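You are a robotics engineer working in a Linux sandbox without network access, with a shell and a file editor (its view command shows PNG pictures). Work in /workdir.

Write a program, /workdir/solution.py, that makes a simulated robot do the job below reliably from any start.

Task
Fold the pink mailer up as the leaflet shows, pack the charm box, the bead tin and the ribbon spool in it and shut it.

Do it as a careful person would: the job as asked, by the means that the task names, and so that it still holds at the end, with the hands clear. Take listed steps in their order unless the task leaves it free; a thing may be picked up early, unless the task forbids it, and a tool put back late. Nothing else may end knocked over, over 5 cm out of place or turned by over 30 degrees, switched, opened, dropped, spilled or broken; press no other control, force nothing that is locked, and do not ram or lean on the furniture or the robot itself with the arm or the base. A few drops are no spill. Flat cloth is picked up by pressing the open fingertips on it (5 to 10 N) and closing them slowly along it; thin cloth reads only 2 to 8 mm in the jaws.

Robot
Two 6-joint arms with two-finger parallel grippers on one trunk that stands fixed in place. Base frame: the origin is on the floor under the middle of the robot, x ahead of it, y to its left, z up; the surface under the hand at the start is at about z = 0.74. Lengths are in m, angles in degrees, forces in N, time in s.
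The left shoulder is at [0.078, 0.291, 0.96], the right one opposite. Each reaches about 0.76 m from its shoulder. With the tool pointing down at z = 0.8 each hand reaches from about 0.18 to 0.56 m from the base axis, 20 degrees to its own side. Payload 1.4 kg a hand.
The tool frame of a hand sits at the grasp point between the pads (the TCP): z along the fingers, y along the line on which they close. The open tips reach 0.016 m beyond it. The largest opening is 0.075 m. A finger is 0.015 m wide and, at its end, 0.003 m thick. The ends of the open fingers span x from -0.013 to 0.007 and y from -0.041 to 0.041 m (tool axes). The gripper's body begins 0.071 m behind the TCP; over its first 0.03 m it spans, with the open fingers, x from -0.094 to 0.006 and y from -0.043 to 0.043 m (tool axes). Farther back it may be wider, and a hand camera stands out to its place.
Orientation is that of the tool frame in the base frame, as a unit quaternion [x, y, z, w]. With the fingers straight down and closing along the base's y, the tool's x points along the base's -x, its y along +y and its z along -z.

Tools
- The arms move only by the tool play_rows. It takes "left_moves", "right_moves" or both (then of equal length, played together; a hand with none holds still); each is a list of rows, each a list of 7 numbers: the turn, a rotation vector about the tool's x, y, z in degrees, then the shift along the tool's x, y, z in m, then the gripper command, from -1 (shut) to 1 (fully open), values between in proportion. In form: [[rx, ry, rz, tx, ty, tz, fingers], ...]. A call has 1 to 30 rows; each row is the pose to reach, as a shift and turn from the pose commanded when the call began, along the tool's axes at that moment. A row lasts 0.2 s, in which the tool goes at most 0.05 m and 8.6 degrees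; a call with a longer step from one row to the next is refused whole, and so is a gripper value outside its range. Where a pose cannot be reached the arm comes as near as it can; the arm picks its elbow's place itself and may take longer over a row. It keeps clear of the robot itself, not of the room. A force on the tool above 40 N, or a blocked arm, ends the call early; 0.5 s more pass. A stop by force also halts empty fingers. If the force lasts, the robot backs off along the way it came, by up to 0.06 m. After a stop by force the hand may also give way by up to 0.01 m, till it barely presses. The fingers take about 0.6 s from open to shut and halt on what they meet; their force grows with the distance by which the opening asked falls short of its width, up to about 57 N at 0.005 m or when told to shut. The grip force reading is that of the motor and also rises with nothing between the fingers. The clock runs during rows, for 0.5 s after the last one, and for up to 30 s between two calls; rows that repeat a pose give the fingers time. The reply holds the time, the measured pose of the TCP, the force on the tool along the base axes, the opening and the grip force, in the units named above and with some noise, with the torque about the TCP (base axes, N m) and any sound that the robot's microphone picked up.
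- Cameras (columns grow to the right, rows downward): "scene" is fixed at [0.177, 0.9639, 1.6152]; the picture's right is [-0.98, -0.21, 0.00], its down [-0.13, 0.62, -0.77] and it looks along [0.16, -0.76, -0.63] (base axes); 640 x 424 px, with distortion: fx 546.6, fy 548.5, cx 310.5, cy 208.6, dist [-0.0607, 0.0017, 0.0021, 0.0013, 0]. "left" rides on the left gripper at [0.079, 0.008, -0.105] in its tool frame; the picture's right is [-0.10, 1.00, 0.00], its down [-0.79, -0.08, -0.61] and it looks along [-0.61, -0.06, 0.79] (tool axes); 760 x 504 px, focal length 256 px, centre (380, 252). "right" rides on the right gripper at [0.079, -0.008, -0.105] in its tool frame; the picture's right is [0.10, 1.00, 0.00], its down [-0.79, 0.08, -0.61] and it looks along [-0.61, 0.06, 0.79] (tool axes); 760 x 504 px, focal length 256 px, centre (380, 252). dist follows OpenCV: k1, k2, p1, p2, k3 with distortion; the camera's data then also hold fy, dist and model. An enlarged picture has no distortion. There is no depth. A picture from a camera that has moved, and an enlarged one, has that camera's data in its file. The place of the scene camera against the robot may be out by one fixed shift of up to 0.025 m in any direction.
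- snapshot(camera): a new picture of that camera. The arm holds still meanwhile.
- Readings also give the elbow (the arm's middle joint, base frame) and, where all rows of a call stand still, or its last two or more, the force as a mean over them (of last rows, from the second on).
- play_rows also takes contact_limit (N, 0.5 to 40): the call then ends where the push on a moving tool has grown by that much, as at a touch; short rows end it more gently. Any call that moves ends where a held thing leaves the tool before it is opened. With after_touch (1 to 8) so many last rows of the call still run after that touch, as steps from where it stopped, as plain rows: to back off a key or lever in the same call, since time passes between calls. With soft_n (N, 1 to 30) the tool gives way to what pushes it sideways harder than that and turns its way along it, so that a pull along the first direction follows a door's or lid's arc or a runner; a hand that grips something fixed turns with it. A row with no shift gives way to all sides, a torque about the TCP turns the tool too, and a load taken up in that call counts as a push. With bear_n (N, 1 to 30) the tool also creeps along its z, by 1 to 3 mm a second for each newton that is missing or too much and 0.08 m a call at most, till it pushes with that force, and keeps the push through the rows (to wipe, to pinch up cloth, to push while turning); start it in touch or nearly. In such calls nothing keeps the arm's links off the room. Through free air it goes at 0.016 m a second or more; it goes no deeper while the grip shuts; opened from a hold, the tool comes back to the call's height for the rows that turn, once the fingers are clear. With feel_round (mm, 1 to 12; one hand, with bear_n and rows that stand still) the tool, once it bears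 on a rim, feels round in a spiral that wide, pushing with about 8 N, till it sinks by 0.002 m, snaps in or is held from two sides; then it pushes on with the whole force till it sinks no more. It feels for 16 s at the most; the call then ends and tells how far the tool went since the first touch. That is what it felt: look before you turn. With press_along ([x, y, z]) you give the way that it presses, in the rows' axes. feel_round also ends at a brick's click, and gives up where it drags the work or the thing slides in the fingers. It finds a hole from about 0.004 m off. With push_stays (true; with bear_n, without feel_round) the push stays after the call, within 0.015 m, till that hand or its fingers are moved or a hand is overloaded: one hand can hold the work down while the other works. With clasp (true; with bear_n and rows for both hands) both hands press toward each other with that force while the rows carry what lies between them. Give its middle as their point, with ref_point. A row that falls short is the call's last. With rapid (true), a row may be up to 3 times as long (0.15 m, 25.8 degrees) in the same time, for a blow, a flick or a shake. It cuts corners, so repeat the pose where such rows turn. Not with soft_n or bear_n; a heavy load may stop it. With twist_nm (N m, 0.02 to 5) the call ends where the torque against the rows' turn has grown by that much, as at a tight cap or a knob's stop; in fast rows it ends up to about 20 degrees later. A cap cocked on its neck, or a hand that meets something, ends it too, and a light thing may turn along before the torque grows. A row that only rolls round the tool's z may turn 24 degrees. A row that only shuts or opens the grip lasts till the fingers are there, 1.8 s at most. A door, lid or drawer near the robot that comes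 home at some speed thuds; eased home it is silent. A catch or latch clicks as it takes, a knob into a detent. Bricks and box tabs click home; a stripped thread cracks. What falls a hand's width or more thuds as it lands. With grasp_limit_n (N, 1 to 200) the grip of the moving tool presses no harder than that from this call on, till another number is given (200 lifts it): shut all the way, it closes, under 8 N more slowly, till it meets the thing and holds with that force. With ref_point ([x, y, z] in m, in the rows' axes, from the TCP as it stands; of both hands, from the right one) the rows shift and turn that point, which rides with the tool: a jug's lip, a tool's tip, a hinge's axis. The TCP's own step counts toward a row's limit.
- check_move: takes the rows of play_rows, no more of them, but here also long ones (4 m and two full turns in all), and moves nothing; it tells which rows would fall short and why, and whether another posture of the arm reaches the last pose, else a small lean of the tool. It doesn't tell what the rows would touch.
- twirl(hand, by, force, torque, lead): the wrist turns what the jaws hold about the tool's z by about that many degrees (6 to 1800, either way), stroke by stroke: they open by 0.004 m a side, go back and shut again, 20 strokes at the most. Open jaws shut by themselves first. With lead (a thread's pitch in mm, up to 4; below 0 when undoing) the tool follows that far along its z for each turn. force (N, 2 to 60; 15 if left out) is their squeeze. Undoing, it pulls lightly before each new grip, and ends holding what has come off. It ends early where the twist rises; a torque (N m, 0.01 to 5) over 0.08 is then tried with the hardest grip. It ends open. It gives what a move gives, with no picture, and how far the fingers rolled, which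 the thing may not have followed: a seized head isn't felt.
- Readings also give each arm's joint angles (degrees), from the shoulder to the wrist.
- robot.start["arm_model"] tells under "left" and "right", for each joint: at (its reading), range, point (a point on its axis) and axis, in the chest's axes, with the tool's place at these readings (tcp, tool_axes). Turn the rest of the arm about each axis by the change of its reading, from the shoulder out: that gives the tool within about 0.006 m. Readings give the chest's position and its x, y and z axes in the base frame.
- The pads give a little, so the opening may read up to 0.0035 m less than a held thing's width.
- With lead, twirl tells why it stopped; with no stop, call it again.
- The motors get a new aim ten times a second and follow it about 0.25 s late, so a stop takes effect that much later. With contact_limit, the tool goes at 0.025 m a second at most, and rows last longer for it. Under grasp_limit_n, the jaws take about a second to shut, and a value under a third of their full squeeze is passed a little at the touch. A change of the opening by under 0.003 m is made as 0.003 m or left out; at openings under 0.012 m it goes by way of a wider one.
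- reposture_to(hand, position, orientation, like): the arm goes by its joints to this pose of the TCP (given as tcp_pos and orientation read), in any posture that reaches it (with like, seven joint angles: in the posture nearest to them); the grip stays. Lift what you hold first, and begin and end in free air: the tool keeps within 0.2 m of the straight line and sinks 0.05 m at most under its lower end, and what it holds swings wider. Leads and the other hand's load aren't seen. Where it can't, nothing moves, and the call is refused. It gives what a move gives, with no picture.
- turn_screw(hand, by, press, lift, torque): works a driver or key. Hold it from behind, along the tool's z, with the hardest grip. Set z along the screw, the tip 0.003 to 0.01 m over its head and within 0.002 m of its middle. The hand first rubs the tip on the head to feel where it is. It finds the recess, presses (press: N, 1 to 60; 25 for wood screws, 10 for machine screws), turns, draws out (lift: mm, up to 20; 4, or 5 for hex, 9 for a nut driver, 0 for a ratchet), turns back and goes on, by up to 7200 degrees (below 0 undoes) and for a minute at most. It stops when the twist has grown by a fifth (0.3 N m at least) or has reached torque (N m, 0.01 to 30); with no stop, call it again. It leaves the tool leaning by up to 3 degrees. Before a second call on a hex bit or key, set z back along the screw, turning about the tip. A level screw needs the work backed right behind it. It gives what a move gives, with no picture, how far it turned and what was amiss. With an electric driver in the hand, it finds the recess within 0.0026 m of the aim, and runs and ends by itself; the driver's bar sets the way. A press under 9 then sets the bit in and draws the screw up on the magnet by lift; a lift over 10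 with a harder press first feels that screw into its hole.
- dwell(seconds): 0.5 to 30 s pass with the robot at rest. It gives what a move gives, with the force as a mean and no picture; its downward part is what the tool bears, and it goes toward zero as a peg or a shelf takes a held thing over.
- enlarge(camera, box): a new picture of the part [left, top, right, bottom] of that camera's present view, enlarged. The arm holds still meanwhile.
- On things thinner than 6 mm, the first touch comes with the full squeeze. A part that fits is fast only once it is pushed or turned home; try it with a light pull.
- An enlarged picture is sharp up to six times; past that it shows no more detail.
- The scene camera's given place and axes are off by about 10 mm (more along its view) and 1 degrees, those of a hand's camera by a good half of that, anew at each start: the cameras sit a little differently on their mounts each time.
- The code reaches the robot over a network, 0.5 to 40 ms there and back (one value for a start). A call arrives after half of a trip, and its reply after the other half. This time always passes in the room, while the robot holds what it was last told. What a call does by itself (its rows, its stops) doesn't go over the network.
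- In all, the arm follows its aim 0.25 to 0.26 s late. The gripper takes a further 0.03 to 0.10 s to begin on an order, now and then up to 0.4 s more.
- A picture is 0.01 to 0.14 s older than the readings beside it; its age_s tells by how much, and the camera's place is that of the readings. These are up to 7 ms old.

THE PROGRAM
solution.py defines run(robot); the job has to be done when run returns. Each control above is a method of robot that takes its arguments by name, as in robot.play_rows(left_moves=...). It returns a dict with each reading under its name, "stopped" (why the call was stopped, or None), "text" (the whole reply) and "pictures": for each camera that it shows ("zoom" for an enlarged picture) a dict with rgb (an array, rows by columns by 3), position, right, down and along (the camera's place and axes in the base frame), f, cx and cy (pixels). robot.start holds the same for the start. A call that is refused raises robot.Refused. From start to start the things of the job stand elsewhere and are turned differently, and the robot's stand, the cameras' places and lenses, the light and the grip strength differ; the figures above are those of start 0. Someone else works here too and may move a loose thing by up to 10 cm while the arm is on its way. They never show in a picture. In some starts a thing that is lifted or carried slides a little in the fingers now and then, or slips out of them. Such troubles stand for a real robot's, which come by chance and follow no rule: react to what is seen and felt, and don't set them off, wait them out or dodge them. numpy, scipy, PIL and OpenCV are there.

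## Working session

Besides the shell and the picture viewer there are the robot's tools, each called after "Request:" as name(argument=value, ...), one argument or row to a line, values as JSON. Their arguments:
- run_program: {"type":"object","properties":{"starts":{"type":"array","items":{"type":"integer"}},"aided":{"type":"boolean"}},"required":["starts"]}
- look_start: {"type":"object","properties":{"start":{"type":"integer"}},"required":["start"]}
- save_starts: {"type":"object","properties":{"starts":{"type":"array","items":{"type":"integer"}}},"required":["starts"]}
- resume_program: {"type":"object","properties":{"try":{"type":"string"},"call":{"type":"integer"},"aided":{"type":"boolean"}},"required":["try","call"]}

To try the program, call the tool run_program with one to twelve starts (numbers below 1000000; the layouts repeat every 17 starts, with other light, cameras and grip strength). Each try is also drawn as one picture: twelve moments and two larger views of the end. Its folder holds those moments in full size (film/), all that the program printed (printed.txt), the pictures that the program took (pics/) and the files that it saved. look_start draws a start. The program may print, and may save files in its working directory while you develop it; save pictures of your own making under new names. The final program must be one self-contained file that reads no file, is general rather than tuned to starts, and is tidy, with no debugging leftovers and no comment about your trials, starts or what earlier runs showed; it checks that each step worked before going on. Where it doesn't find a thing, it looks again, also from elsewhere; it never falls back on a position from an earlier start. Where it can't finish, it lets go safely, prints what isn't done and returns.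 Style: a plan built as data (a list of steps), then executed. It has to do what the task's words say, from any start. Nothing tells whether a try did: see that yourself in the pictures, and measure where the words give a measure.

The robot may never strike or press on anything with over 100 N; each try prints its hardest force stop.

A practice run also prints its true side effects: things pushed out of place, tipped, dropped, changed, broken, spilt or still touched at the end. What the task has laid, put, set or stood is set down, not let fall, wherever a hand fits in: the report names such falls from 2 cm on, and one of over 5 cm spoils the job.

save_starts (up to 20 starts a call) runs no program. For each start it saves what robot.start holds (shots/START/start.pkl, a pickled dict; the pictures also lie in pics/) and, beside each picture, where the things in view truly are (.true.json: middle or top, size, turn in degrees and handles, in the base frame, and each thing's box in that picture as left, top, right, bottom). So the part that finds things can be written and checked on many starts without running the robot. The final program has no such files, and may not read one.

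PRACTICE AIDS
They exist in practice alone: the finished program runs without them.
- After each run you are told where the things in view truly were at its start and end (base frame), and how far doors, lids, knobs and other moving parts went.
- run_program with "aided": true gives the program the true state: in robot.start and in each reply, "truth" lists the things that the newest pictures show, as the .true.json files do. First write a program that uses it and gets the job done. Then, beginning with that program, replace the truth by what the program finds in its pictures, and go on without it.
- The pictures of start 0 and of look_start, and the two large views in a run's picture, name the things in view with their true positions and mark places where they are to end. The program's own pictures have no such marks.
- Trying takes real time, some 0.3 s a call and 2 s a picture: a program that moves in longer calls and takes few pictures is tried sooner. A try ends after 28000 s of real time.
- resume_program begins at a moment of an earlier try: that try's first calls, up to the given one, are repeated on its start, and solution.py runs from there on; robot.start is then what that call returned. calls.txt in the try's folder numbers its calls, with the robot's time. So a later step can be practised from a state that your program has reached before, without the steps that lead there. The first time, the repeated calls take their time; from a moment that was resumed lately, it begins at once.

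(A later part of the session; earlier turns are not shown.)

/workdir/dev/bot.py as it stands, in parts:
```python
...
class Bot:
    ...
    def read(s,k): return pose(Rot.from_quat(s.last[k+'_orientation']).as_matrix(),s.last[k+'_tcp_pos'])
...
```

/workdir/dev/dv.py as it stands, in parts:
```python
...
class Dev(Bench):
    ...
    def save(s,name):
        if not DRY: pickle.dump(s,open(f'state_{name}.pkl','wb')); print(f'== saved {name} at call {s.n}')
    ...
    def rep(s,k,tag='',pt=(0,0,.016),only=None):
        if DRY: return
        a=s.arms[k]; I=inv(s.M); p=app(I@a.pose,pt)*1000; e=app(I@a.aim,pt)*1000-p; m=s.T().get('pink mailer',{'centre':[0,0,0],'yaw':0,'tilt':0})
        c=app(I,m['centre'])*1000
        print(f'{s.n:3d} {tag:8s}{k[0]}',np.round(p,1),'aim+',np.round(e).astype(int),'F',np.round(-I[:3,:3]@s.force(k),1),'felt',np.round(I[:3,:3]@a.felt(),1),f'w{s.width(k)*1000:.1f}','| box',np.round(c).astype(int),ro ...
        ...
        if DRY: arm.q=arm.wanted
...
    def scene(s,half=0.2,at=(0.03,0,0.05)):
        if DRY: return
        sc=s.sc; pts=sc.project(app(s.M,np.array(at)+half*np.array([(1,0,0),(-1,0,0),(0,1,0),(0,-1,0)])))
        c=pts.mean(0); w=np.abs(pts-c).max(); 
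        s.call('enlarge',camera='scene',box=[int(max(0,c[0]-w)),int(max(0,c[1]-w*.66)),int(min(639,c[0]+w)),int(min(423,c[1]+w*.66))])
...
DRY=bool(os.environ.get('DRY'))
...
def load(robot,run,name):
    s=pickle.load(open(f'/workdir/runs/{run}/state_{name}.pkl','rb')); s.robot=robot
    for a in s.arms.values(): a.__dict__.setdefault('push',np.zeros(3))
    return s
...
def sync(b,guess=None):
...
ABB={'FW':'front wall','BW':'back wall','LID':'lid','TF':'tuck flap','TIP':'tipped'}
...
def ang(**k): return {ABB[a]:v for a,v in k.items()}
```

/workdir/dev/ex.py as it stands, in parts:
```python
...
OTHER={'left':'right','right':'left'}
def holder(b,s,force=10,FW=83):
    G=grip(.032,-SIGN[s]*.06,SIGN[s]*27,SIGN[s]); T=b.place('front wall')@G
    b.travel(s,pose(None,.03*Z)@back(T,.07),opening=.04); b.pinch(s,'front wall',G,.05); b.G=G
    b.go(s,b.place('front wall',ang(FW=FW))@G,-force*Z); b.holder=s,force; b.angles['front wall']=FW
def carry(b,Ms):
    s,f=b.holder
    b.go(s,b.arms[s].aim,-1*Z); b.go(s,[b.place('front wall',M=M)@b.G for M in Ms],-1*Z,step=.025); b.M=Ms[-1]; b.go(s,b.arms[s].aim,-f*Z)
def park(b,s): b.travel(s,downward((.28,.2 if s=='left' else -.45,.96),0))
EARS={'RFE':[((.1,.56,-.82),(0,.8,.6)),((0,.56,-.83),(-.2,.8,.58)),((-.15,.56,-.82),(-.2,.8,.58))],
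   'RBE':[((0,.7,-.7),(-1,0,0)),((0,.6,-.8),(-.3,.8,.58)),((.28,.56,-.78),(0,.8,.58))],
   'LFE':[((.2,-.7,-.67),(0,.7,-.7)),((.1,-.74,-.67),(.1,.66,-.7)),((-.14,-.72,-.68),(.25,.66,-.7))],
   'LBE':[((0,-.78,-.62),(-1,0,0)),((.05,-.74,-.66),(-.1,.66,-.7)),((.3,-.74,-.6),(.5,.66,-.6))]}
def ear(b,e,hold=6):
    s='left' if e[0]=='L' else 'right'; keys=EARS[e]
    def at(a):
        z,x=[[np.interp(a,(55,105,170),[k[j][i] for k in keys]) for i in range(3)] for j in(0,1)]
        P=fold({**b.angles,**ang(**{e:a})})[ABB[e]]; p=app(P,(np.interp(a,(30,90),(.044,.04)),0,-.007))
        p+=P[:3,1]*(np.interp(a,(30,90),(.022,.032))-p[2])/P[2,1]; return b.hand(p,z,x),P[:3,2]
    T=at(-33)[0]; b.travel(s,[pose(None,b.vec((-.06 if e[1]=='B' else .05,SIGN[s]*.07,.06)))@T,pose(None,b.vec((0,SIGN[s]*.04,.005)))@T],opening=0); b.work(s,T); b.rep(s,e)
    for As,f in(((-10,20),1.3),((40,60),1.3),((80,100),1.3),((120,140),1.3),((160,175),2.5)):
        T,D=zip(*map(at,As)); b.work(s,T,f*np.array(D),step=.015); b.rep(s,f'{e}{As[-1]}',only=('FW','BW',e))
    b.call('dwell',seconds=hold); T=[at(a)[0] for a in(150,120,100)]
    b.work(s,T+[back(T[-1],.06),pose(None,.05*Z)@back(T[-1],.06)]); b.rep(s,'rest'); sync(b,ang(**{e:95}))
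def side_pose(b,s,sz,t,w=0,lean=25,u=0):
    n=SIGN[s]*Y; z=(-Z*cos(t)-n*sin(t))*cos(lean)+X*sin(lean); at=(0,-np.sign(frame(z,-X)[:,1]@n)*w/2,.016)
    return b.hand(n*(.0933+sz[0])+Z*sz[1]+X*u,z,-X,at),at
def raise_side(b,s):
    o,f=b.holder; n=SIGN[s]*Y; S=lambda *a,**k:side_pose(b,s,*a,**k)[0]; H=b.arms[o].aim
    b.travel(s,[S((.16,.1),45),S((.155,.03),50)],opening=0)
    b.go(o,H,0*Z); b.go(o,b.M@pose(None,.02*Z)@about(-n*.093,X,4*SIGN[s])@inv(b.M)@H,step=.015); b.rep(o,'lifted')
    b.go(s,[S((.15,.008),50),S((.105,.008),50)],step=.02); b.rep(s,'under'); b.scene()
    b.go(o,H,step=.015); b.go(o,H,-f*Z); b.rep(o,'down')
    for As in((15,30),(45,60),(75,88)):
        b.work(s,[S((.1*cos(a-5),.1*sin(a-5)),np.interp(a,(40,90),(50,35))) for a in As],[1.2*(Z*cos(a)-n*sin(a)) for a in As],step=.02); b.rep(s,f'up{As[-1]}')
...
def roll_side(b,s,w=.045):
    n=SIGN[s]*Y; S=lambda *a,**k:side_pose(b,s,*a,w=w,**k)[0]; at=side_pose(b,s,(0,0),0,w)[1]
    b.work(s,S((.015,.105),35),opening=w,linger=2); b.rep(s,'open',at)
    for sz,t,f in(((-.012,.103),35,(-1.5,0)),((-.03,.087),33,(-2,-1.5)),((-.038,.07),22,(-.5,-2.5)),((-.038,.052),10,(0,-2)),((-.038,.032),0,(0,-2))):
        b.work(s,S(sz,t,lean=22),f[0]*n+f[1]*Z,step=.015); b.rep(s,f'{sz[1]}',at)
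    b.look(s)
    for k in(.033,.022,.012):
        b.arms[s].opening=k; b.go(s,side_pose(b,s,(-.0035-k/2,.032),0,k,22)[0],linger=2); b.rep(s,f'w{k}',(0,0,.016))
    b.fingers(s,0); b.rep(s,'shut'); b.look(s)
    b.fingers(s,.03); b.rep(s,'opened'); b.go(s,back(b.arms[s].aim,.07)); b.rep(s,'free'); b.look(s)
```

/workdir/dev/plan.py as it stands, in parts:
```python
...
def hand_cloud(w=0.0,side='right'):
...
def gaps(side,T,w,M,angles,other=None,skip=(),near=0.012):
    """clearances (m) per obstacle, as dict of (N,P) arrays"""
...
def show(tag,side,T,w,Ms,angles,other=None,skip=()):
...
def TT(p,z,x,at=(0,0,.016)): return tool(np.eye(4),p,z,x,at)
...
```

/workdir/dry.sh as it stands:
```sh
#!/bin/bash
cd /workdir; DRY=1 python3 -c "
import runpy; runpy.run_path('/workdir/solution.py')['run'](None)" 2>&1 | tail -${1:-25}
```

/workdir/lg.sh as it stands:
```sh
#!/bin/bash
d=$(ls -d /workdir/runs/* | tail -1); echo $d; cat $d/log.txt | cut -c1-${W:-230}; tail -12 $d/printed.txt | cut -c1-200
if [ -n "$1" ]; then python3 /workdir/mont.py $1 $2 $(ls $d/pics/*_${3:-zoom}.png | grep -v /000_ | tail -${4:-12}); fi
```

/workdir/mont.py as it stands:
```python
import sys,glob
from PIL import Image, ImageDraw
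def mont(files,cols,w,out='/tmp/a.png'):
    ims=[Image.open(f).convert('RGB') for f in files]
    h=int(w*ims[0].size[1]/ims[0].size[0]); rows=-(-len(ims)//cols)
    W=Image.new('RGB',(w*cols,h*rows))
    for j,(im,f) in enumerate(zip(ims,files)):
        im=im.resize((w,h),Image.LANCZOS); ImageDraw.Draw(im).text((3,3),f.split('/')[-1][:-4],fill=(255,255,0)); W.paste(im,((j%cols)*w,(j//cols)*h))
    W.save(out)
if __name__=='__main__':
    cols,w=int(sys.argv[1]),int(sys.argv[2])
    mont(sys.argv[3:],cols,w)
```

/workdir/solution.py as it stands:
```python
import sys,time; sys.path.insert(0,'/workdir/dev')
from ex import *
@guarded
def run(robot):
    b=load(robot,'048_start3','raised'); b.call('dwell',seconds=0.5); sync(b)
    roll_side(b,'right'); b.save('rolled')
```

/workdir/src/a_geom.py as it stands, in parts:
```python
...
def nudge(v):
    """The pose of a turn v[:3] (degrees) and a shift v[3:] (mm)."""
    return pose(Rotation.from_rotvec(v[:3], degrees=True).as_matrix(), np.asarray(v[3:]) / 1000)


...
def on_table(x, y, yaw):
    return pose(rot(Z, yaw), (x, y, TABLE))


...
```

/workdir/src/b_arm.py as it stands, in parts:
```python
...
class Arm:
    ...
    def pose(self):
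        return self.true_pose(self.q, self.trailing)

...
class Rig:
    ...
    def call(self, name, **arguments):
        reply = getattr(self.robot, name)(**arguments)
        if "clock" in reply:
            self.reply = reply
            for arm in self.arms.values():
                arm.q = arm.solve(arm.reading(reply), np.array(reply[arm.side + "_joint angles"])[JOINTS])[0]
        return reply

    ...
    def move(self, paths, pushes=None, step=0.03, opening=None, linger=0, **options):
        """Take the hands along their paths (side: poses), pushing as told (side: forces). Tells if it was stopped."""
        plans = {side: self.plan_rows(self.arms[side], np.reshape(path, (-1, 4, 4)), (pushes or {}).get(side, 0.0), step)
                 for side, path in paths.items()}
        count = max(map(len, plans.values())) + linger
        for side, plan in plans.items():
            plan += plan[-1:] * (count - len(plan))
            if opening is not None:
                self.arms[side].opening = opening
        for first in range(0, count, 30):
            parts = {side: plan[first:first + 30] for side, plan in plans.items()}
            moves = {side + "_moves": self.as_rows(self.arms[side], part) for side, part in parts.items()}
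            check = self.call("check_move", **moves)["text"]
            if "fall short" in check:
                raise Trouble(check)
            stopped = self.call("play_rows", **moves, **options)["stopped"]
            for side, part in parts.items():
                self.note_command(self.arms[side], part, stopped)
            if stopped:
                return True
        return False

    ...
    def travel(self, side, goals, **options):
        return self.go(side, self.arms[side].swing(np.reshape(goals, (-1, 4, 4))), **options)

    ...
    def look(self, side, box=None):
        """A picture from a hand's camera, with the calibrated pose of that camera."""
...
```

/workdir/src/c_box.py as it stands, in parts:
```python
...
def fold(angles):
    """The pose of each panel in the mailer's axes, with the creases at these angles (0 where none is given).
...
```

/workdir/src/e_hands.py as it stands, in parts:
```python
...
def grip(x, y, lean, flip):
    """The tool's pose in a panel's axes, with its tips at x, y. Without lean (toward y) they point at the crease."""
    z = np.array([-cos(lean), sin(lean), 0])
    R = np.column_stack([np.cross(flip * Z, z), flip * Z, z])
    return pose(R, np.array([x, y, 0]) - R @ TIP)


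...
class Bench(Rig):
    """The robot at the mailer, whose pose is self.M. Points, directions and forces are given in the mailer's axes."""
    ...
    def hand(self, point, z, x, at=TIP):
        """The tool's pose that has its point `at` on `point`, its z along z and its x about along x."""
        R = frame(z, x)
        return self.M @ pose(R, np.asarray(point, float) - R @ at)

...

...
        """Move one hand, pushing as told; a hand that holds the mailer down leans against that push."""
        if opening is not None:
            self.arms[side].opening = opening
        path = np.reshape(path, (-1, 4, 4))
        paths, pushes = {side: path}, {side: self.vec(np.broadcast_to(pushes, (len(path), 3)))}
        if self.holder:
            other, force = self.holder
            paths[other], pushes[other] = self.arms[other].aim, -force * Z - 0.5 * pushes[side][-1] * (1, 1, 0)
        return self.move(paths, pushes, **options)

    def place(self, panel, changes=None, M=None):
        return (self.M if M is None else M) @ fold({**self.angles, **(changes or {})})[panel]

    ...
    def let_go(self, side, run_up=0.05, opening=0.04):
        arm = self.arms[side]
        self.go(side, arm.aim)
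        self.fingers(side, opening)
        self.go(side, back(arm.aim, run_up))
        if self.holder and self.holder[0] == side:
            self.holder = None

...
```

```bash
cd /workdir; ./lg.sh; d=$(ls -d runs/* | tail -1); ls $d/pics | tail; python3 mont.py 2 700 $(ls $d/pics/*.png | grep -v /000_ | tail -3)
```

```text
/workdir/runs/049_start3
409 open    r [  -2.  -107.6  104.2] aim+ [ 2 -1  1] F [ 0.8 -0.7  0.1] felt [ 0.5  0.4 -0.4] w45.1 | box [ 9 71  1] -1 0 BW=65 FW=83 LFE=101 RBE=94 RFE=102 RIW=3 ROW=52 RWT=3
411 0.103   r [ -2.3 -80.  104.4] aim+ [ 2 -1 -1] F [-0.6  1.3  0.7] felt [ 1.2  2.6 -3.2] w45.1 | box [ 9 71  1] -1 0 BW=65 FW=83 LFE=101 RBE=94 RFE=102 RIW=3 ROW=63 RWT=3
413 0.087   r [ -3.6 -62.   87.6] aim+ [ 3 -1 -1] F [ 0.1  1.5 -0.6] felt [ 1.   2.5 -3.2] w45.1 | box [ 9 72  2] -1 0 BW=65 FW=83 LFE=101 RBE=94 RFE=102 RIW=3 ROW=69 RWT=3
415 0.07    r [ -6.4 -58.2  65.6] aim+ [6 3 4] F [-0.4  1.4  0.4] felt [ 1.3  1.7 -3.8] w45.1 | box [ 9 79  2] -2 0 BW=65 FW=83 LFE=101 RBE=94 RFE=101 RIW=4 ROW=69 RWT=5
417 0.052   r [ -6.1 -59.3  48.2] aim+ [6 4 4] F [-1.4  1.7 -0.3] felt [ 0.5  0.7 -1.9] w45.1 | box [ 9 79  1] -2 0 BW=65 FW=83 LFE=101 RBE=94 RFE=101 RIW=4 ROW=74 RWT=5
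419 0.032   r [ -6.1 -59.   27.1] aim+ [6 4 5] F [-1.   0.5  0.1] felt [-0.8  0.4  1.9] w45.1 | box [ 9 79  1] -2 0 BW=65 FW=83 LFE=101 RBE=94 RFE=101 RIW=5 ROW=80 RWT=6
422 w0.033  r [ -5.6 -88.9  27.5] aim+ [ 5 -1  4] F [-0.1  0.2  0.5] felt [-1.  -0.1  4.3] w32.8 | box [ 9 80  2] -2 0 BW=65 FW=83 LFE=101 RBE=94 RFE=101 RIW=5 ROW=74 RWT=5
424 w0.022  r [ -5.6 -89.4  27.5] aim+ [5 0 4] F [0.2 0.1 0. ] felt [-0.9  0.   4.1] w21.8 | box [ 9 80  2] -2 0 BW=65 FW=83 LFE=101 RBE=94 RFE=101 RIW=5 ROW=72 RWT=5
426 w0.012  r [ -5.7 -89.4  27.5] aim+ [5 0 4] F [-0.3  0.4 -0.1] felt [-0.9  0.   4.1] w11.8 | box [ 9 80  2] -2 0 BW=65 FW=83 LFE=101 RBE=94 RFE=101 RIW=5 ROW=71 RWT=5
428 shut    r [ -5.6 -89.6  27.4] aim+ [5 0 4] F [-0.3  0.4 -0.3] felt [-1.   0.1  4.2] w0.0 | box [ 9 80  2] -2 0 BW=65 FW=83 LFE=101 RBE=94 RFE=101 RIW=5 ROW=71 RWT=5
431 opened  r [ -5.6 -89.6  27.4] aim+ [5 0 4] F [-0.4 -0.3  0.2] felt [-1.   0.   4.1] w30.0 | box [ 9 80  2] -2 0 BW=65 FW=83 LFE=101 RBE=94 RFE=101 RIW=5 ROW=73 RWT=5
433 free    r [-28.1 -89.8  95.7] aim+ [1 0 1] F [-0.3 -0.1 -0.2] felt [-0.5  0.1  1.2] w30.0 | box [ 9 80  1] -2 0 BW=65 FW=83 LFE=101 RBE=94 RFE=101 RIW=4 ROW=66 RWT=4
== saved rolled at call 434
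455_zoom.json
455_zoom.png
470_zoom.json
470_zoom.png
479_zoom.json
479_zoom.png
484_right.json
484_right.png
```

View /tmp/a.png

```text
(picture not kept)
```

```bash
cd /workdir; python3 - <<'E'
s=open('src/b_arm.py').read()
s=s.replace("            if opening is not None and not self.arms[side].push[2] < -10:\n","            if opening is not None:\n")
open('src/b_arm.py','w').write(s)
s=open('src/e_hands.py').read()
s=s.replace("def work(self, side, path, pushes=0.0, **options):","def work(self, side, path, pushes=0.0, opening=None, **options):")
s=s.replace("        path = np.reshape(path, (-1, 4, 4))\n        paths, pushes","        if opening is not None:\n            self.arms[side].opening = opening\n        path = np.reshape(path, (-1, 4, 4))\n        paths, pushes")
open('src/e_hands.py','w').write(s)
s=open('dev/ex.py').read()
s=s.replace("b.rep(s,f'{sz[1]}',at)\n    b.scene(.12)","b.rep(s,f'{sz[1]}',at)\n    b.look(s)").replace("b.rep(s,'shut'); b.scene(.12)","b.rep(s,'shut'); b.look(s)")
open('dev/ex.py','w').write(s)
s=open('dev/dv.py').read()
s=s.replace("    def scene(s,","    def look(s,*a,**k):\n        return None if DRY else Bench.look(s,*a,**k)\n    def scene(s,")
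open('dev/dv.py','w').write(s)
E
./dry.sh
```

```text
(no output)
```

Request:
resume_program(
  try="048_start3",
  call=406,
  aided=true,
)

```text
start 3: the program ran to its end; ended at 435 s after 28 calls; force stops 0; side effects: order box front is still touched; picture: runs/050_start3/film.png
truly, at the start (base frame, m): pink mailer middle [0.344, -0.135, 0.741], turned -83.0 degrees; charm box middle [0.335, 0.172, 0.752], turned -99.0 degrees; pink mailer inside top [0.348, -0.134, 0.743], turned -83.0 degrees; bead tin middle [0.422, 0.152, 0.752], turned -113.0 degrees; ribbon spool middle [0.51, 0.132, 0.752], turned -88.0 degrees; pink mailer front wall middle [0.255, -0.146, 0.741], turned to 0.0 degrees (shut 90.0, open 0.0); order tray middle [0.422, 0.152, 0.744], turned -103.0 degrees; pink mailer left outer wall middle [0.329, -0.01, 0.741], turned to -0.0 degrees (shut 90.0, open 0.0); pink mailer left front ear middle [0.242, -0.03, 0.741], turned to -0.0 degrees (shut 90.0, open 0.0); pink mailer back wall middle [0.434, -0.123, 0.741], turned to -0.0 degrees (shut 90.0, open 0.0); pink mailer left inner wall middle [0.321, 0.058, 0.741], turned to 0.0 degrees (shut 90.0, open 0.0); pink mailer right outer wall middle [0.36, -0.259, 0.741], turned to -0.0 degrees (shut 90.0, open 0.0); pink mailer right front ear middle [0.27, -0.261, 0.741], turned to -0.0 degrees (shut 90.0, open 0.0); pink mailer left wall top middle [0.325, 0.024, 0.741], turned to 0.0 degrees (shut 90.0, open 0.0); pink mailer left back ear middle [0.419, -0.008, 0.741], turned to 0.0 degrees (shut 90.0, open 0.0); pink mailer right back ear middle [0.447, -0.239, 0.741], turned to 0.0 degrees (shut 90.0, open 0.0)
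truly, at the end (base frame, m): pink mailer middle [0.37, -0.208, 0.742], turned -90.0 degrees; charm box middle [0.335, 0.172, 0.752], turned -99.0 degrees; pink mailer inside top [0.374, -0.208, 0.743], turned -90.0 degrees; bead tin middle [0.422, 0.152, 0.752], turned -113.0 degrees; ribbon spool middle [0.51, 0.132, 0.752], turned -88.0 degrees; pink mailer left front ear middle [0.333, -0.124, 0.774], turned to 101.7 degrees (shut 90.0, open 0.0); pink mailer right inner wall middle [0.371, -0.315, 0.82], turned to 74.3 degrees (shut 90.0, open 0.0); pink mailer front wall middle [0.308, -0.209, 0.773], turned to 84.0 degrees (shut 90.0, open 0.0); pink mailer right wall top middle [0.371, -0.337, 0.798], turned to 9.5 degrees (shut 90.0, open 0.0); pink mailer right front ear middle [0.334, -0.293, 0.774], turned to 101.9 degrees (shut 90.0, open 0.0); pink mailer right outer wall middle [0.371, -0.319, 0.768], turned to 56.9 degrees (shut 90.0, open 0.0); pink mailer left outer wall middle [0.37, -0.083, 0.742], turned to 0.6 degrees (shut 90.0, open 0.0); pink mailer right back ear middle [0.419, -0.298, 0.78], turned to 88.7 degrees (shut 90.0, open 0.0); pink mailer left wall top middle [0.369, -0.048, 0.742], turned to -0.0 degrees (shut 90.0, open 0.0); pink mailer left back ear middle [0.432, -0.094, 0.774], turned to 25.6 degrees (shut 90.0, open 0.0); pink mailer left inner wall middle [0.369, -0.014, 0.743], turned to 0.1 degrees (shut 90.0, open 0.0)
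truly, parts that move: pink mailer front wall turns from 90 (shut) to 0 (open) degrees: 0 at the start, 0 to 84.3 on the way, 84 at the end; pink mailer left outer wall turns from 90 (shut) to 0 (open) degrees: -0 at the start, -0 to 0.6 on the way, 0.6 at the end; pink mailer left front ear turns from 90 (shut) to 0 (open) degrees: -0 at the start, -0 to 101.7 on the way, 101.7 at the end; pink mailer back wall turns from 90 (shut) to 0 (open) degrees: -0 at the start, -0 to 63.9 on the way, 63.9 at the end; pink mailer left inner wall turns from 90 (shut) to 0 (open) degrees: 0 at the start, 0 to 0.1 on the way, 0.1 at the end; pink mailer right outer wall turns from 90 (shut) to 0 (open) degrees: -0 at the start, -0 to 93.8 on the way, 56.9 at the end; pink mailer right front ear turns from 90 (shut) to 0 (open) degrees: -0 at the start, -0 to 136.2 on the way, 101.9 at the end; pink mailer left wall top turns from 90 (shut) to 0 (open) degrees: 0 at the start, 0 to 0 on the way, -0 at the end
```

```bash
cd /workdir; ./lg.sh 2 600 right 3
```

```text
/workdir/runs/050_start3
409 open    r [  -0.4 -110.6  104.6] aim+ [0 2 0] F [ 0.4 -0.1 -0.4] felt [ 1.   1.5 -1.5] w44.8 | box [5 6 2] 0 0 FW=84 LBE=26 LFE=102 RBE=95 RFE=102 RIW=5 ROW=80 RWT=5
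411 0.103   r [ -0.9 -83.  102.4] aim+ [1 2 1] F [ 0.4  1.4 -0.7] felt [ 0.6  2.8 -2. ] w44.8 | box [5 6 2] 0 0 FW=84 LBE=26 LFE=102 RBE=95 RFE=106 RIW=8 ROW=92 RWT=10
413 0.087   r [ -0.2 -64.5  90.9] aim+ [ 0  1 -4] F [-1.1  3.2 -0.6] felt [ 1.6  3.6 -4.8] w44.8 | box [5 6 1] 0 0 BW=63 FW=84 LBE=26 LFE=102 RBE=99 RFE=115 RIW=14 ROW=92 RWT=36
415 0.07    r [ -0.5 -56.5  74.5] aim+ [ 0  1 -5] F [-0.8  2.4 -4.2] felt [ 2.2  2.6 -8.8] w45.1 | box [5 6 1] 0 0 BW=63 FW=84 LBE=26 LFE=102 RBE=103 RFE=119 RIW=26 ROW=92 RWT=53
417 0.052   r [  0.1 -55.3  60.8] aim+ [ 0  0 -9] F [  2.3   3.1 -11.8] felt [  4.6   2.  -15.1] w45.1 | box [5 6 1] 0 0 BW=63 FW=84 LBE=26 LFE=102 RBE=102 RFE=136 RIW=68 ROW=94 RWT=37
419 0.032   r [  1.2 -51.1  54.8] aim+ [ -1  -4 -23] F [ 10.6   4.4 -32. ] felt [ 10.7   0.7 -30.2] w44.8 | box [5 6 1] 0 0 BW=64 FW=84 LBE=26 LFE=102 RBE=102 RFE=136 RIW=69 ROW=94 RWT=36
422 w0.033  r [  2.1 -73.9  55.5] aim+ [ -2 -16 -24] F [  9.2  -0.3 -28.9] felt [ 10.4  -0.9 -26.7] w37.0 | box [5 6 1] 0 0 BW=64 FW=83 LBE=26 LFE=102 RBE=100 RFE=134 RIW=79 ROW=94 RWT=27
424 w0.022  r [  2.3 -75.2  55.9] aim+ [ -2 -15 -24] F [  9.1   2.7 -29. ] felt [ 11.6  -0.2 -30.9] w31.1 | box [5 6 1] 0 0 BW=64 FW=83 LBE=26 LFE=102 RBE=96 RFE=122 RIW=113 ROW=93 RWT=-5
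426 w0.012  r [  2.7 -77.6  55.7] aim+ [ -3 -12 -24] F [  9.    2.  -28.3] felt [ 11.3  -0.1 -30. ] w28.3 | box [5 6 1] 0 0 BW=64 FW=84 LBE=26 LFE=102 RBE=94 RFE=114 RIW=119 ROW=92 RWT=-6
428 shut    r [  2.2 -78.6  54.6] aim+ [ -3 -11 -23] F [  8.9   1.7 -27.2] felt [ 11.1  -0.  -29.7] w27.4 | box [5 6 1] 0 0 BW=64 FW=84 LBE=26 LFE=102 RBE=93 RFE=112 RIW=118 ROW=92 RWT=-4
431 opened  r [  5.4 -76.7  54.5] aim+ [ -6 -13 -23] F [  8.    1.2 -25.9] felt [ 10.2  -0.4 -27.3] w31.4 | box [5 6 1] 0 0 BW=64 FW=84 LFE=102 RBE=94 RFE=111 RIW=110 ROW=92 RWT=7
433 free    r [-23.7 -87.4  98.5] aim+ [-3 -2 -2] F [-0.4  0.5 -0.6] felt [ 0.3 -0.4 -2. ] w30.2 | box [5 6 2] 0 0 FW=84 LBE=26 LFE=102 RBE=89 RFE=102 RIW=75 ROW=58 RWT=10
== saved rolled at call 434
```

View /tmp/a.png

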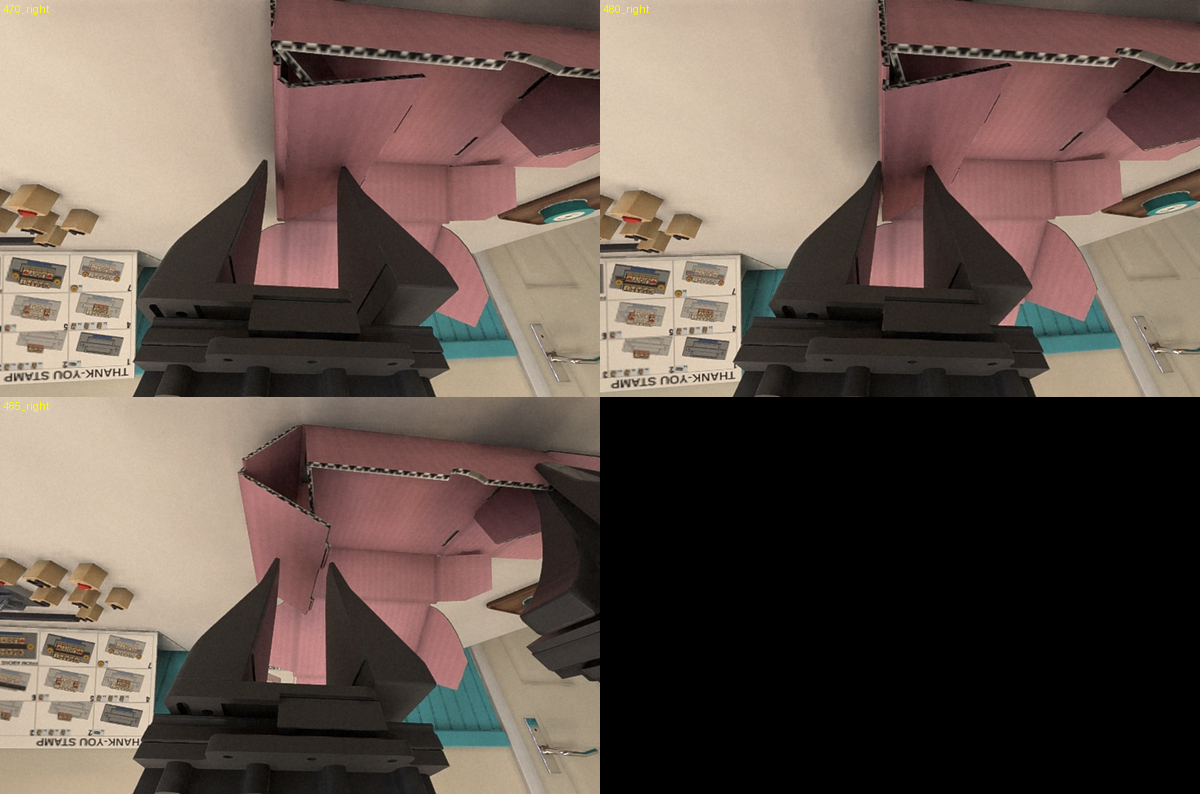

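```bash
cd /workdir; cat > /tmp/p1.py <<'E'
import sys; sys.path.insert(0,'/workdir/dev')
from plan import *
def earpt(A0,e,a,r,z,off=.007):
    P=fold({**A0,**ang(**{e:a})})[ABB[e]]; p=app(P,(r,0,-off)); 
    up=P[:3,1]*np.sign(P[2,1]); return p+up*(z-p[2])/up[2]
def contact(A0,side,T,e,a):
    P,_=hand_cloud(0,side); L=app(inv(fold({**A0,**ang(**{e:a})})[ABB[e]])@T,P); B=app(T,P)
    k=(L[:,0]<.054)&(L[:,0]>0)&(B[:,2]<.063); i=np.argmax(np.where(k,L[:,2],-1)); return f'contact r{L[i,0]*1000:.0f} z{B[i,2]*1000:.0f} pen{L[i,2]*1000+1.5:.0f}'
M=on_table(.368,-.22,0)
for e in('LBE','RBE'):
  s='left' if e[0]=='L' else 'right'; o='right' if s=='left' else 'left'; g=SIGN[s]
  for BW in(82,66):
    A0=ang(FW=83,BW=BW,LID=-22)
    H=fold(A0)['front wall']@grip(.032,-SIGN[o]*.06,SIGN[o]*27,SIGN[o])
    for a in(0,60,100,130,160):
        psi=np.interp(a,(20,70,160),(0,10,50)); el=42; d=np.array([sin(psi),-g*cos(psi),0]); z=d*cos(el)-Z*sin(el); x=(-cos(psi),-g*sin(psi),0)
        T=TT(earpt(A0,e,a,np.interp(a,(30,90),(.044,.04)),.02,np.interp(a,(100,160),(.007,.009))),z,x)
        show(f'{e}{a}',s,T,0,[M],{**A0,**ang(**{e:a})},(o,H,0.003)); print('          ',contact(A0,s,T,e,a))
  for BW in(60,75,92):
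    A=ang(FW=83,BW=BW,LID=-22,**{e:92}); w=s+' lid wing'
    for z in((.25,-g*.9,-.35),):
        T=TT(app(fold(A)[w],(.035,-g*-.02,-.008)),z,(-.6,0,.8)); show(f'wing{BW}',s,T,0,[M],A,(o,H,0.003)); print(np.round(app(T,TIP)*1000))
E
python3 /tmp/p1.py | paste - - | sed 's/  */ /g' | cut -c1-200
```

```text
LBE0 z[ 0. -0.74 -0.67] x[-1. 0. 0.] room [35] q [ 60 80 11 -40 -42] LBE:1@22	 contact r51 z33 pen3
LBE60 z[ 0.1 -0.74 -0.67] x[-0.99 -0.14 0. ] room [43] q [ 52 98 -8 -32 -55] LBE:9@22	 contact r46 z22 pen1
LBE100 z[ 0.29 -0.68 -0.67] x[-0.92 -0.4 -0. ] room [45] q [ 49 107 -21 -18 -73] LBE:15@22	 contact r47 z22 pen-2
LBE130 z[ 0.44 -0.6 -0.67] x[-0.8 -0.6 0. ] room [32] q [ 49 108 -24 -4 -86] LBE:13@24	 contact r33 z22 pen-4
LBE160 z[ 0.57 -0.48 -0.67] x[-0.64 -0.77 0. ] room [20] q [ 51 104 -22 9 -98] LBE:9@24 BW:15@52	 contact r34 z22 pen-3
LBE0 z[ 0. -0.74 -0.67] x[-1. 0. 0.] room [35] q [ 61 77 13 -40 -41] LBE:1@21	 contact r51 z33 pen6
LBE60 z[ 0.1 -0.74 -0.67] x[-0.99 -0.14 0. ] room [43] q [ 52 98 -7 -32 -55] LBE:9@22	 contact r47 z22 pen1
LBE100 z[ 0.29 -0.68 -0.67] x[-0.92 -0.4 -0. ] room [45] q [ 49 106 -21 -18 -73] LBE:15@22	 contact r47 z22 pen-2
LBE130 z[ 0.44 -0.6 -0.67] x[-0.8 -0.6 0. ] room [32] q [ 49 107 -24 -4 -86] 	 contact r34 z22 pen-5
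LBE160 z[ 0.57 -0.48 -0.67] x[-0.64 -0.77 0. ] room [20] q [ 51 103 -22 8 -98] LBE:13@24	 contact r35 z22 pen-4
wing60 z[ 0.25 -0.9 -0.35] x[-0.55 -0.43 0.72] room [-2] q [ 62 97 -40 -43 -120] LLW:6@21 table:9@121	[121. 117. 70.]
wing75 z[ 0.25 -0.9 -0.35] x[-0.55 -0.43 0.72] room [-3] q [ 57 103 -43 -42 -121] LLW:3@22	[101. 117. 84.]
wing92 z[ 0.25 -0.9 -0.35] x[-0.55 -0.43 0.72] room [-4] q [ 53 111 -47 -40 -122] LLW:-1@22	[ 76. 117. 93.]
RBE0 z[ 0. 0.74 -0.67] x[-1. 0. 0.] room [13] q [ 68 61 75 43 -34] RBE:1@22	 contact r51 z33 pen3
RBE60 z[ 0.1 0.74 -0.67] x[-0.99 0.14 0. ] room [30] q [ 54 90 55 45 -26] RBE:9@22	 contact r46 z22 pen1
RBE100 z[ 0.29 0.68 -0.67] x[-0.92 0.4 -0. ] room [27] q [ 42 113 27 48 -4] RBE:15@22	 contact r47 z22 pen-2
RBE130 z[ 0.44 0.6 -0.67] x[-0.8 0.6 0. ] room [29] q [ 36 129 1 46 19] RBE:13@24	 contact r33 z22 pen-4
RBE160 z[ 0.57 0.48 -0.67] x[-0.64 0.77 0. ] room [35] q [ 33 140 -22 40 41] RBE:9@24 BW:15@52	 contact r34 z22 pen-3
RBE0 z[ 0. 0.74 -0.67] x[-1. 0. 0.] room [11] q [ 70 58 77 43 -34] RBE:1@21	 contact r51 z33 pen6
RBE60 z[ 0.1 0.74 -0.67] x[-0.99 0.14 0. ] room [30] q [ 55 89 56 45 -26] RBE:9@22	 contact r47 z22 pen1
RBE100 z[ 0.29 0.68 -0.67] x[-0.92 0.4 -0. ] room [27] q [ 43 113 27 48 -3] RBE:15@22	 contact r47 z22 pen-2
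RBE130 z[ 0.44 0.6 -0.67] x[-0.8 0.6 0. ] room [29] q [ 36 129 1 46 19] 	 contact r34 z22 pen-5
RBE160 z[ 0.57 0.48 -0.67] x[-0.64 0.77 0. ] room [35] q [ 33 139 -22 40 42] RBE:13@24	 contact r35 z22 pen-4
wing60 z[ 0.25 0.9 -0.35] x[-0.55 0.43 0.72] room [8] q [77 54 80 66 17] RLW:6@21 table:9@121	[ 121. -117. 70.]
wing75 z[ 0.25 0.9 -0.35] x[-0.55 0.43 0.72] room [9] q [71 63 79 65 14] RLW:3@22	[ 101. -117. 84.]
wing92 z[ 0.25 0.9 -0.35] x[-0.55 0.43 0.72] room [10] q [66 73 78 64 11] RLW:-1@22	[ 76. -117. 93.]
```

```bash
cd /workdir; python3 - <<'E'
s=open('dev/ex.py').read()
a=s.index("def ear("); b=s.index("def side_pose")
s=s[:a]+'''def ear(b,e,hold=5,top=None):
    s='left' if e[0]=='L' else 'right'; keys=EARS[e]; g=SIGN[s]; top=top or (170 if e[1]=='B' else 165)
    def at(a):
        z,x=[[np.interp(a,(55,105,170),[k[j][i] for k in keys]) for i in range(3)] for j in(0,1)]; h=np.interp(a,(30,90),(.022,.032))
        if e[1]=='B':
            psi=np.interp(a,(20,70,160),(0,10,50)); z=np.array([sin(psi),-g*cos(psi),-.9]); x=(-cos(psi),-g*sin(psi),0); h=.02
        P=fold({**b.angles,**ang(**{e:a})})[ABB[e]]; p=app(P,(np.interp(a,(30,90),(.044,.041)),0,-.007))
        p+=P[:3,1]*(h-p[2])/P[2,1]; return b.hand(p,z,x),P[:3,2]
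    T=at(-33)[0]; b.travel(s,[pose(None,b.vec((-.06 if e[1]=='B' else .05,g*.07,.06)))@T,pose(None,b.vec((0,g*.04,.005)))@T],opening=0); b.work(s,T); b.rep(s,e)
    for As,f in(((-10,20,40,60),1.3),((80,100,120,140),1.3),((155,top),2)):
        T,D=zip(*map(at,As)); b.work(s,T,f*np.array(D),step=.015); b.rep(s,f'{e}{As[-1]}',only=('FW','BW',e))
    b.call('dwell',seconds=hold); T=[at(a)[0] for a in(150,120,95,75)]
    b.work(s,T+[pose(None,b.vec((0,g*.04,.07)))@T[-1]]); b.rep(s,'rest'); sync(b,ang(**{e:95}))
def raise_back(b,s):
    g=SIGN[s]; w=s+' lid wing'
    def at(a):
        P=fold({**b.angles,'back wall':a})[w]; return b.hand(app(P,(.036,g*.015,-.010)),(.2,-g*.88,-.42),(-1,0,0)),P[:3,2]
    a0=b.angles['back wall']; T=at(a0-8)[0]; b.travel(s,[pose(None,b.vec((-.08,g*.08,.02)))@T,pose(None,b.vec((0,g*.045,0)))@T]); b.work(s,T); b.rep(s,'behind')
    T,D=zip(*map(at,np.linspace(a0,100,4))); b.work(s,T,.7*np.array(D),step=.015); b.rep(s,'pushed'); b.call('dwell',seconds=1)
    T=at(80)[0]; b.work(s,[T,pose(None,b.vec((0,g*.05,0)))@T]); b.rep(s,'free'); sync(b,ang(BW=82))
'''+s[b:]
s=s.replace("H=b.arms[o].aim\n","b.angles['front wall']=91; H=b.place('front wall')@b.G\n")
open('dev/ex.py','w').write(s)
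E
cat > solution.py <<'E'
import sys,time; sys.path.insert(0,'/workdir/dev')
from ex import *
@guarded
def run(robot):
    b=load(robot,'048_start3','rhold'); b.call('dwell',seconds=0.5); sync(b)
    ear(b,'LBE'); ear(b,'LFE'); park(b,'left')
    b.let_go('right',.07); park(b,'right'); sync(b); holder(b,'left'); sync(b); b.rep('left','hold'); b.save('lhold')
    ear(b,'RBE'); ear(b,'RFE'); b.save('ears'); raise_back(b,'right'); b.save('backup')
    raise_side(b,'right'); b.save('raised'); sync(b)
    roll_side(b,'right'); b.save('rolled')
E
./dry.sh
```

```text
   dry 345 line [8] roomR:-3@0r12
   dry 347 line [8] roomR:5@0r0
CRASH Trouble('the right hand cannot reach [ 0.396 -0.426  0.847]') [('solution.py', 8), ('ex.py', 32), ('b_arm.py', 212), ('b_arm.py', 209), ('b_arm.py', 168), ('b_arm.py', 155)]
```

```bash
cd /workdir; cat > /tmp/h.py <<'E'
import os,sys; os.environ['DRY']='1'; sys.path.insert(0,'/workdir/dev')
from ex import *
import plan, dv
class Rec:
    pass
def dry_call(s,name,kw):
    s.n+=1
    if name=='play_rows':
        L={}
        for k,a in s.arms.items():
            rows=kw.get(k+'_moves'); L[k]=np.array([a.command@nudge(np.r_[r[:3],np.array(r[3:6])*1000]) for r in rows] if rows else [a.command]*len(next(v for n,v in kw.items() if n.endswith('_moves'))))
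        for i in list(range(0,len(L['left']),3))+[-1]:
            g,far,room,q=plan.gaps('left',L['left'][[i]],s.arms['left'].opening,np.eye(4),{},('right',L['right'][i],s.arms['right'].opening))
            g2,far2,room2,_=plan.gaps('right',L['right'][[i]],s.arms['right'].opening,np.eye(4),{})
            for n,v in(('hh',g['other'].min()*1000),('pl',min(g['plate'].min(),g2['plate'].min())*1000),('L',room[0]),('R',room2[0])): W[n]=min(W.get(n,99),v)
    return {'text':'','stopped':None}
dv.dry_call=dry_call
def trial(M):
    global W
    out=[]
    def step(name,f):
        global W
        W={}
        try: f()
        except Trouble as e: W['X']=0
        out.append(name+'('+' '.join(f'{k}{v:.0f}' for k,v in W.items() if v<12)+')')
    b=load(None,'048_start3','rhold'); b.M=M; b.holder=None; park(b,'right')
    step('holdR',lambda:holder(b,'right'))
    for e in('LBE','LFE'): step(e,lambda:ear(b,e))
    step('backL',lambda:raise_back(b,'left'))
    step('raiseL',lambda:raise_side(b,'left')); step('rollL',lambda:roll_side(b,'left'))
    park(b,'left'); b.let_go('right',.07); park(b,'right'); step('holdL',lambda:holder(b,'left'))
    for e in('RBE','RFE'): step(e,lambda:ear(b,e))
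    step('backR',lambda:raise_back(b,'right'))
    step('raiseR',lambda:raise_side(b,'right')); step('rollR',lambda:roll_side(b,'right'))
    return ' '.join(o for o in out if not o.endswith('()'))
for m in eval(sys.argv[1]): print(m,trial(on_table(*m)),flush=True)
E
(python3 /tmp/h.py "[(.365,-.2,h) for h in(-30,-15,0)]+[(.365,-.12,h) for h in(-30,-15,0)]" > /tmp/o1 & python3 /tmp/h.py "[(.345,-.2,h) for h in(-30,-15,0)]+[(.345,-.12,h) for h in(-30,-15,0)]" > /tmp/o2; wait); cat /tmp/o1 /tmp/o2
```

```text
Traceback (most recent call last):
  File "/tmp/h.py", line 37, in <module>
    for m in eval(sys.argv[1]): print(m,trial(on_table(*m)),flush=True)
                                        ~~~~~^^^^^^^^^^^^^^
  File "/tmp/h.py", line 27, in trial
    b=load(None,'048_start3','rhold'); b.M=M; b.holder=None; park(b,'right')
                                                             ~~~~^^^^^^^^^^^
  File "/workdir/dev/ex.py", line 10, in park
    def park(b,s): b.travel(s,downward((.28,.2 if s=='left' else -.45,.96),0))
                   ~~~~~~~~^^^^^^^^^^^^^^^^^^^^^^^^^^^^^^^^^^^^^^^^^^^^^^^^^^^
  File "/workdir/src/b_arm.py", line 212, in travel
    return self.go(side, self.arms[side].swing(np.reshape(goals, (-1, 4, 4))), **options)
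           ~~~~~~~^^^^^^^^^^^^^^^^^^^^^^^^^^^^^^^^^^^^^^^^^^^^^^^^^^^^^^^^^^^^^^^^^^^^^^^
  File "/workdir/src/b_arm.py", line 209, in go
    return self.move({side: path}, {side: push}, **options)
           ~~~~~~~~~^^^^^^^^^^^^^^^^^^^^^^^^^^^^^^^^^^^^^^^
  File "/workdir/src/b_arm.py", line 181, in move
    stopped = self.call("play_rows", **moves, **options)["stopped"]
              ~~~~~~~~~^^^^^^^^^^^^^^^^^^^^^^^^^^^^^^^^^
  File "/workdir/dev/dv.py", line 8, in call
    if s.robot is None: return dry_call(s,name,kw)
                               ~~~~~~~~^^^^^^^^^^^
  File "/tmp/h.py", line 15, in dry_call
    for n,v in(('hh',g['other'].min()*1000),('pl',min(g['plate'].min(),g2['plate'].min())*1000),('L',room[0]),('R',room2[0])): W[n]=min(W.get(n,99),v)
                                                                                                                                        ^
NameError: name 'W' is not defined
Traceback (most recent call last):
  File "/tmp/h.py", line 37, in <module>
    for m in eval(sys.argv[1]): print(m,trial(on_table(*m)),flush=True)
                                        ~~~~~^^^^^^^^^^^^^^
  File "/tmp/h.py", line 27, in trial
    b=load(None,'048_start3','rhold'); b.M=M; b.holder=None; park(b,'right')
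                                                             ~~~~^^^^^^^^^^^
  File "/workdir/dev/ex.py", line 10, in park
    def park(b,s): b.travel(s,downward((.28,.2 if s=='left' else -.45,.96),0))
                   ~~~~~~~~^^^^^^^^^^^^^^^^^^^^^^^^^^^^^^^^^^^^^^^^^^^^^^^^^^^
  File "/workdir/src/b_arm.py", line 212, in travel
    return self.go(side, self.arms[side].swing(np.reshape(goals, (-1, 4, 4))), **options)
           ~~~~~~~^^^^^^^^^^^^^^^^^^^^^^^^^^^^^^^^^^^^^^^^^^^^^^^^^^^^^^^^^^^^^^^^^^^^^^^
  File "/workdir/src/b_arm.py", line 209, in go
    return self.move({side: path}, {side: push}, **options)
           ~~~~~~~~~^^^^^^^^^^^^^^^^^^^^^^^^^^^^^^^^^^^^^^^
  File "/workdir/src/b_arm.py", line 181, in move
    stopped = self.call("play_rows", **moves, **options)["stopped"]
              ~~~~~~~~~^^^^^^^^^^^^^^^^^^^^^^^^^^^^^^^^^
  File "/workdir/dev/dv.py", line 8, in call
    if s.robot is None: return dry_call(s,name,kw)
                               ~~~~~~~~^^^^^^^^^^^
  File "/tmp/h.py", line 15, in dry_call
    for n,v in(('hh',g['other'].min()*1000),('pl',min(g['plate'].min(),g2['plate'].min())*1000),('L',room[0]),('R',room2[0])): W[n]=min(W.get(n,99),v)
                                                                                                                                        ^
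NameError: name 'W' is not defined
```

```bash
cd /workdir; sed -i 's/^class Rec:/W={}\nclass Rec:/' /tmp/h.py; export OMP_NUM_THREADS=1; (python3 /tmp/h.py "[(.365,-.2,h) for h in(-30,-15,0)]+[(.365,-.12,h) for h in(-30,-15,0)]" > /tmp/o1 & python3 /tmp/h.py "[(.345,-.2,h) for h in(-30,-15,0)]+[(.345,-.12,h) for h in(-30,-15,0)]" > /tmp/o2; wait); cat /tmp/o1 /tmp/o2
```

```text
(0.365, -0.2, -30) holdR(pl-12) LBE(X0) LFE(pl-13) backL(X0) raiseL(pl-13) rollL(pl11) RBE(pl8 R10 X0) RFE(X0) backR(pl-12 R8) raiseR(pl-30)
(0.365, -0.2, -15) LBE(X0) RFE(pl-18) backR(R8) raiseR(pl-20)
(0.365, -0.2, 0) RBE(R3) backR(X0)
(0.365, -0.12, -30) holdR(pl-8) LBE(X0) LFE(pl-10) backL(X0) raiseL(pl-10) rollL(pl9) RBE(pl8 X0) RFE(X0) backR(pl-4 R9) raiseR(pl-27 R12 X0) rollR(X0)
(0.365, -0.12, -15) LBE(X0) backL(L10) RFE(pl-17 R11 X0) backR(pl-11 R8) raiseR(pl-20 R12)
(0.365, -0.12, 0) backR(R8)
(0.345, -0.2, -30) holdR(pl-20 R9) LBE(X0) LFE(pl-20 R9) backL(X0) raiseL(pl-20 R9) rollL(pl-9) RBE(pl-12 X0) RFE(X0) backR(pl-20 R8) raiseR(pl-30 R12) rollR(pl-3)
(0.345, -0.2, -15) holdR(pl9) LBE(X0) LFE(pl8) backL(pl8) raiseL(pl8) RFE(pl-30) backR(R9) raiseR(pl-20) rollR(pl7)
(0.345, -0.2, 0) raiseL(pl12) RBE(R7) backR(R-3) raiseR(R3)
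(0.345, -0.12, -30) holdR(pl-20) LBE(X0) LFE(pl-20) backL(X0) raiseL(pl-20) rollL(pl-11) RBE(pl-13 X0) RFE(X0) backR(pl-16 R9) raiseR(pl-30 X0) rollR(X0)
(0.345, -0.12, -15) holdR(pl8) LBE(pl3 L9) LFE(pl6) backL(pl5 L10) raiseL(pl5) RFE(X0) backR(R8) raiseR(pl-20 R12) rollR(pl6)
(0.345, -0.12, 0) LFE(pl12) raiseL(pl11) backR(R8)
```

```bash
cd /workdir; cat > solution.py <<'E'
import sys,time; sys.path.insert(0,'/workdir/dev')
from ex import *
def swap(b,s):
    o=OTHER[s]; park(b,s); b.let_go(o,.07); park(b,o); sync(b); holder(b,s); sync(b); b.rep(s,'hold')
@guarded
def run(robot):
    b=load(robot,'048_start3','rhold'); b.call('dwell',seconds=0.5); sync(b)
    carry(b,[on_table(.358,-.195,0)]); swap(b,'left'); b.save('lhold')
    ear(b,'RBE'); ear(b,'RFE'); swap(b,'right'); b.save('rhold')
    ear(b,'LBE'); ear(b,'LFE'); b.save('ears'); raise_back(b,'left'); b.save('backup')
    raise_side(b,'left'); b.save('raised'); sync(b)
    roll_side(b,'left'); b.save('rolled')
E
sed -i "s/b.rep(s,'under'); b.scene()/b.rep(s,'under')/" dev/ex.py; ./dry.sh
```

```text
   dry 325 line [9] roomR:4@0r9
```

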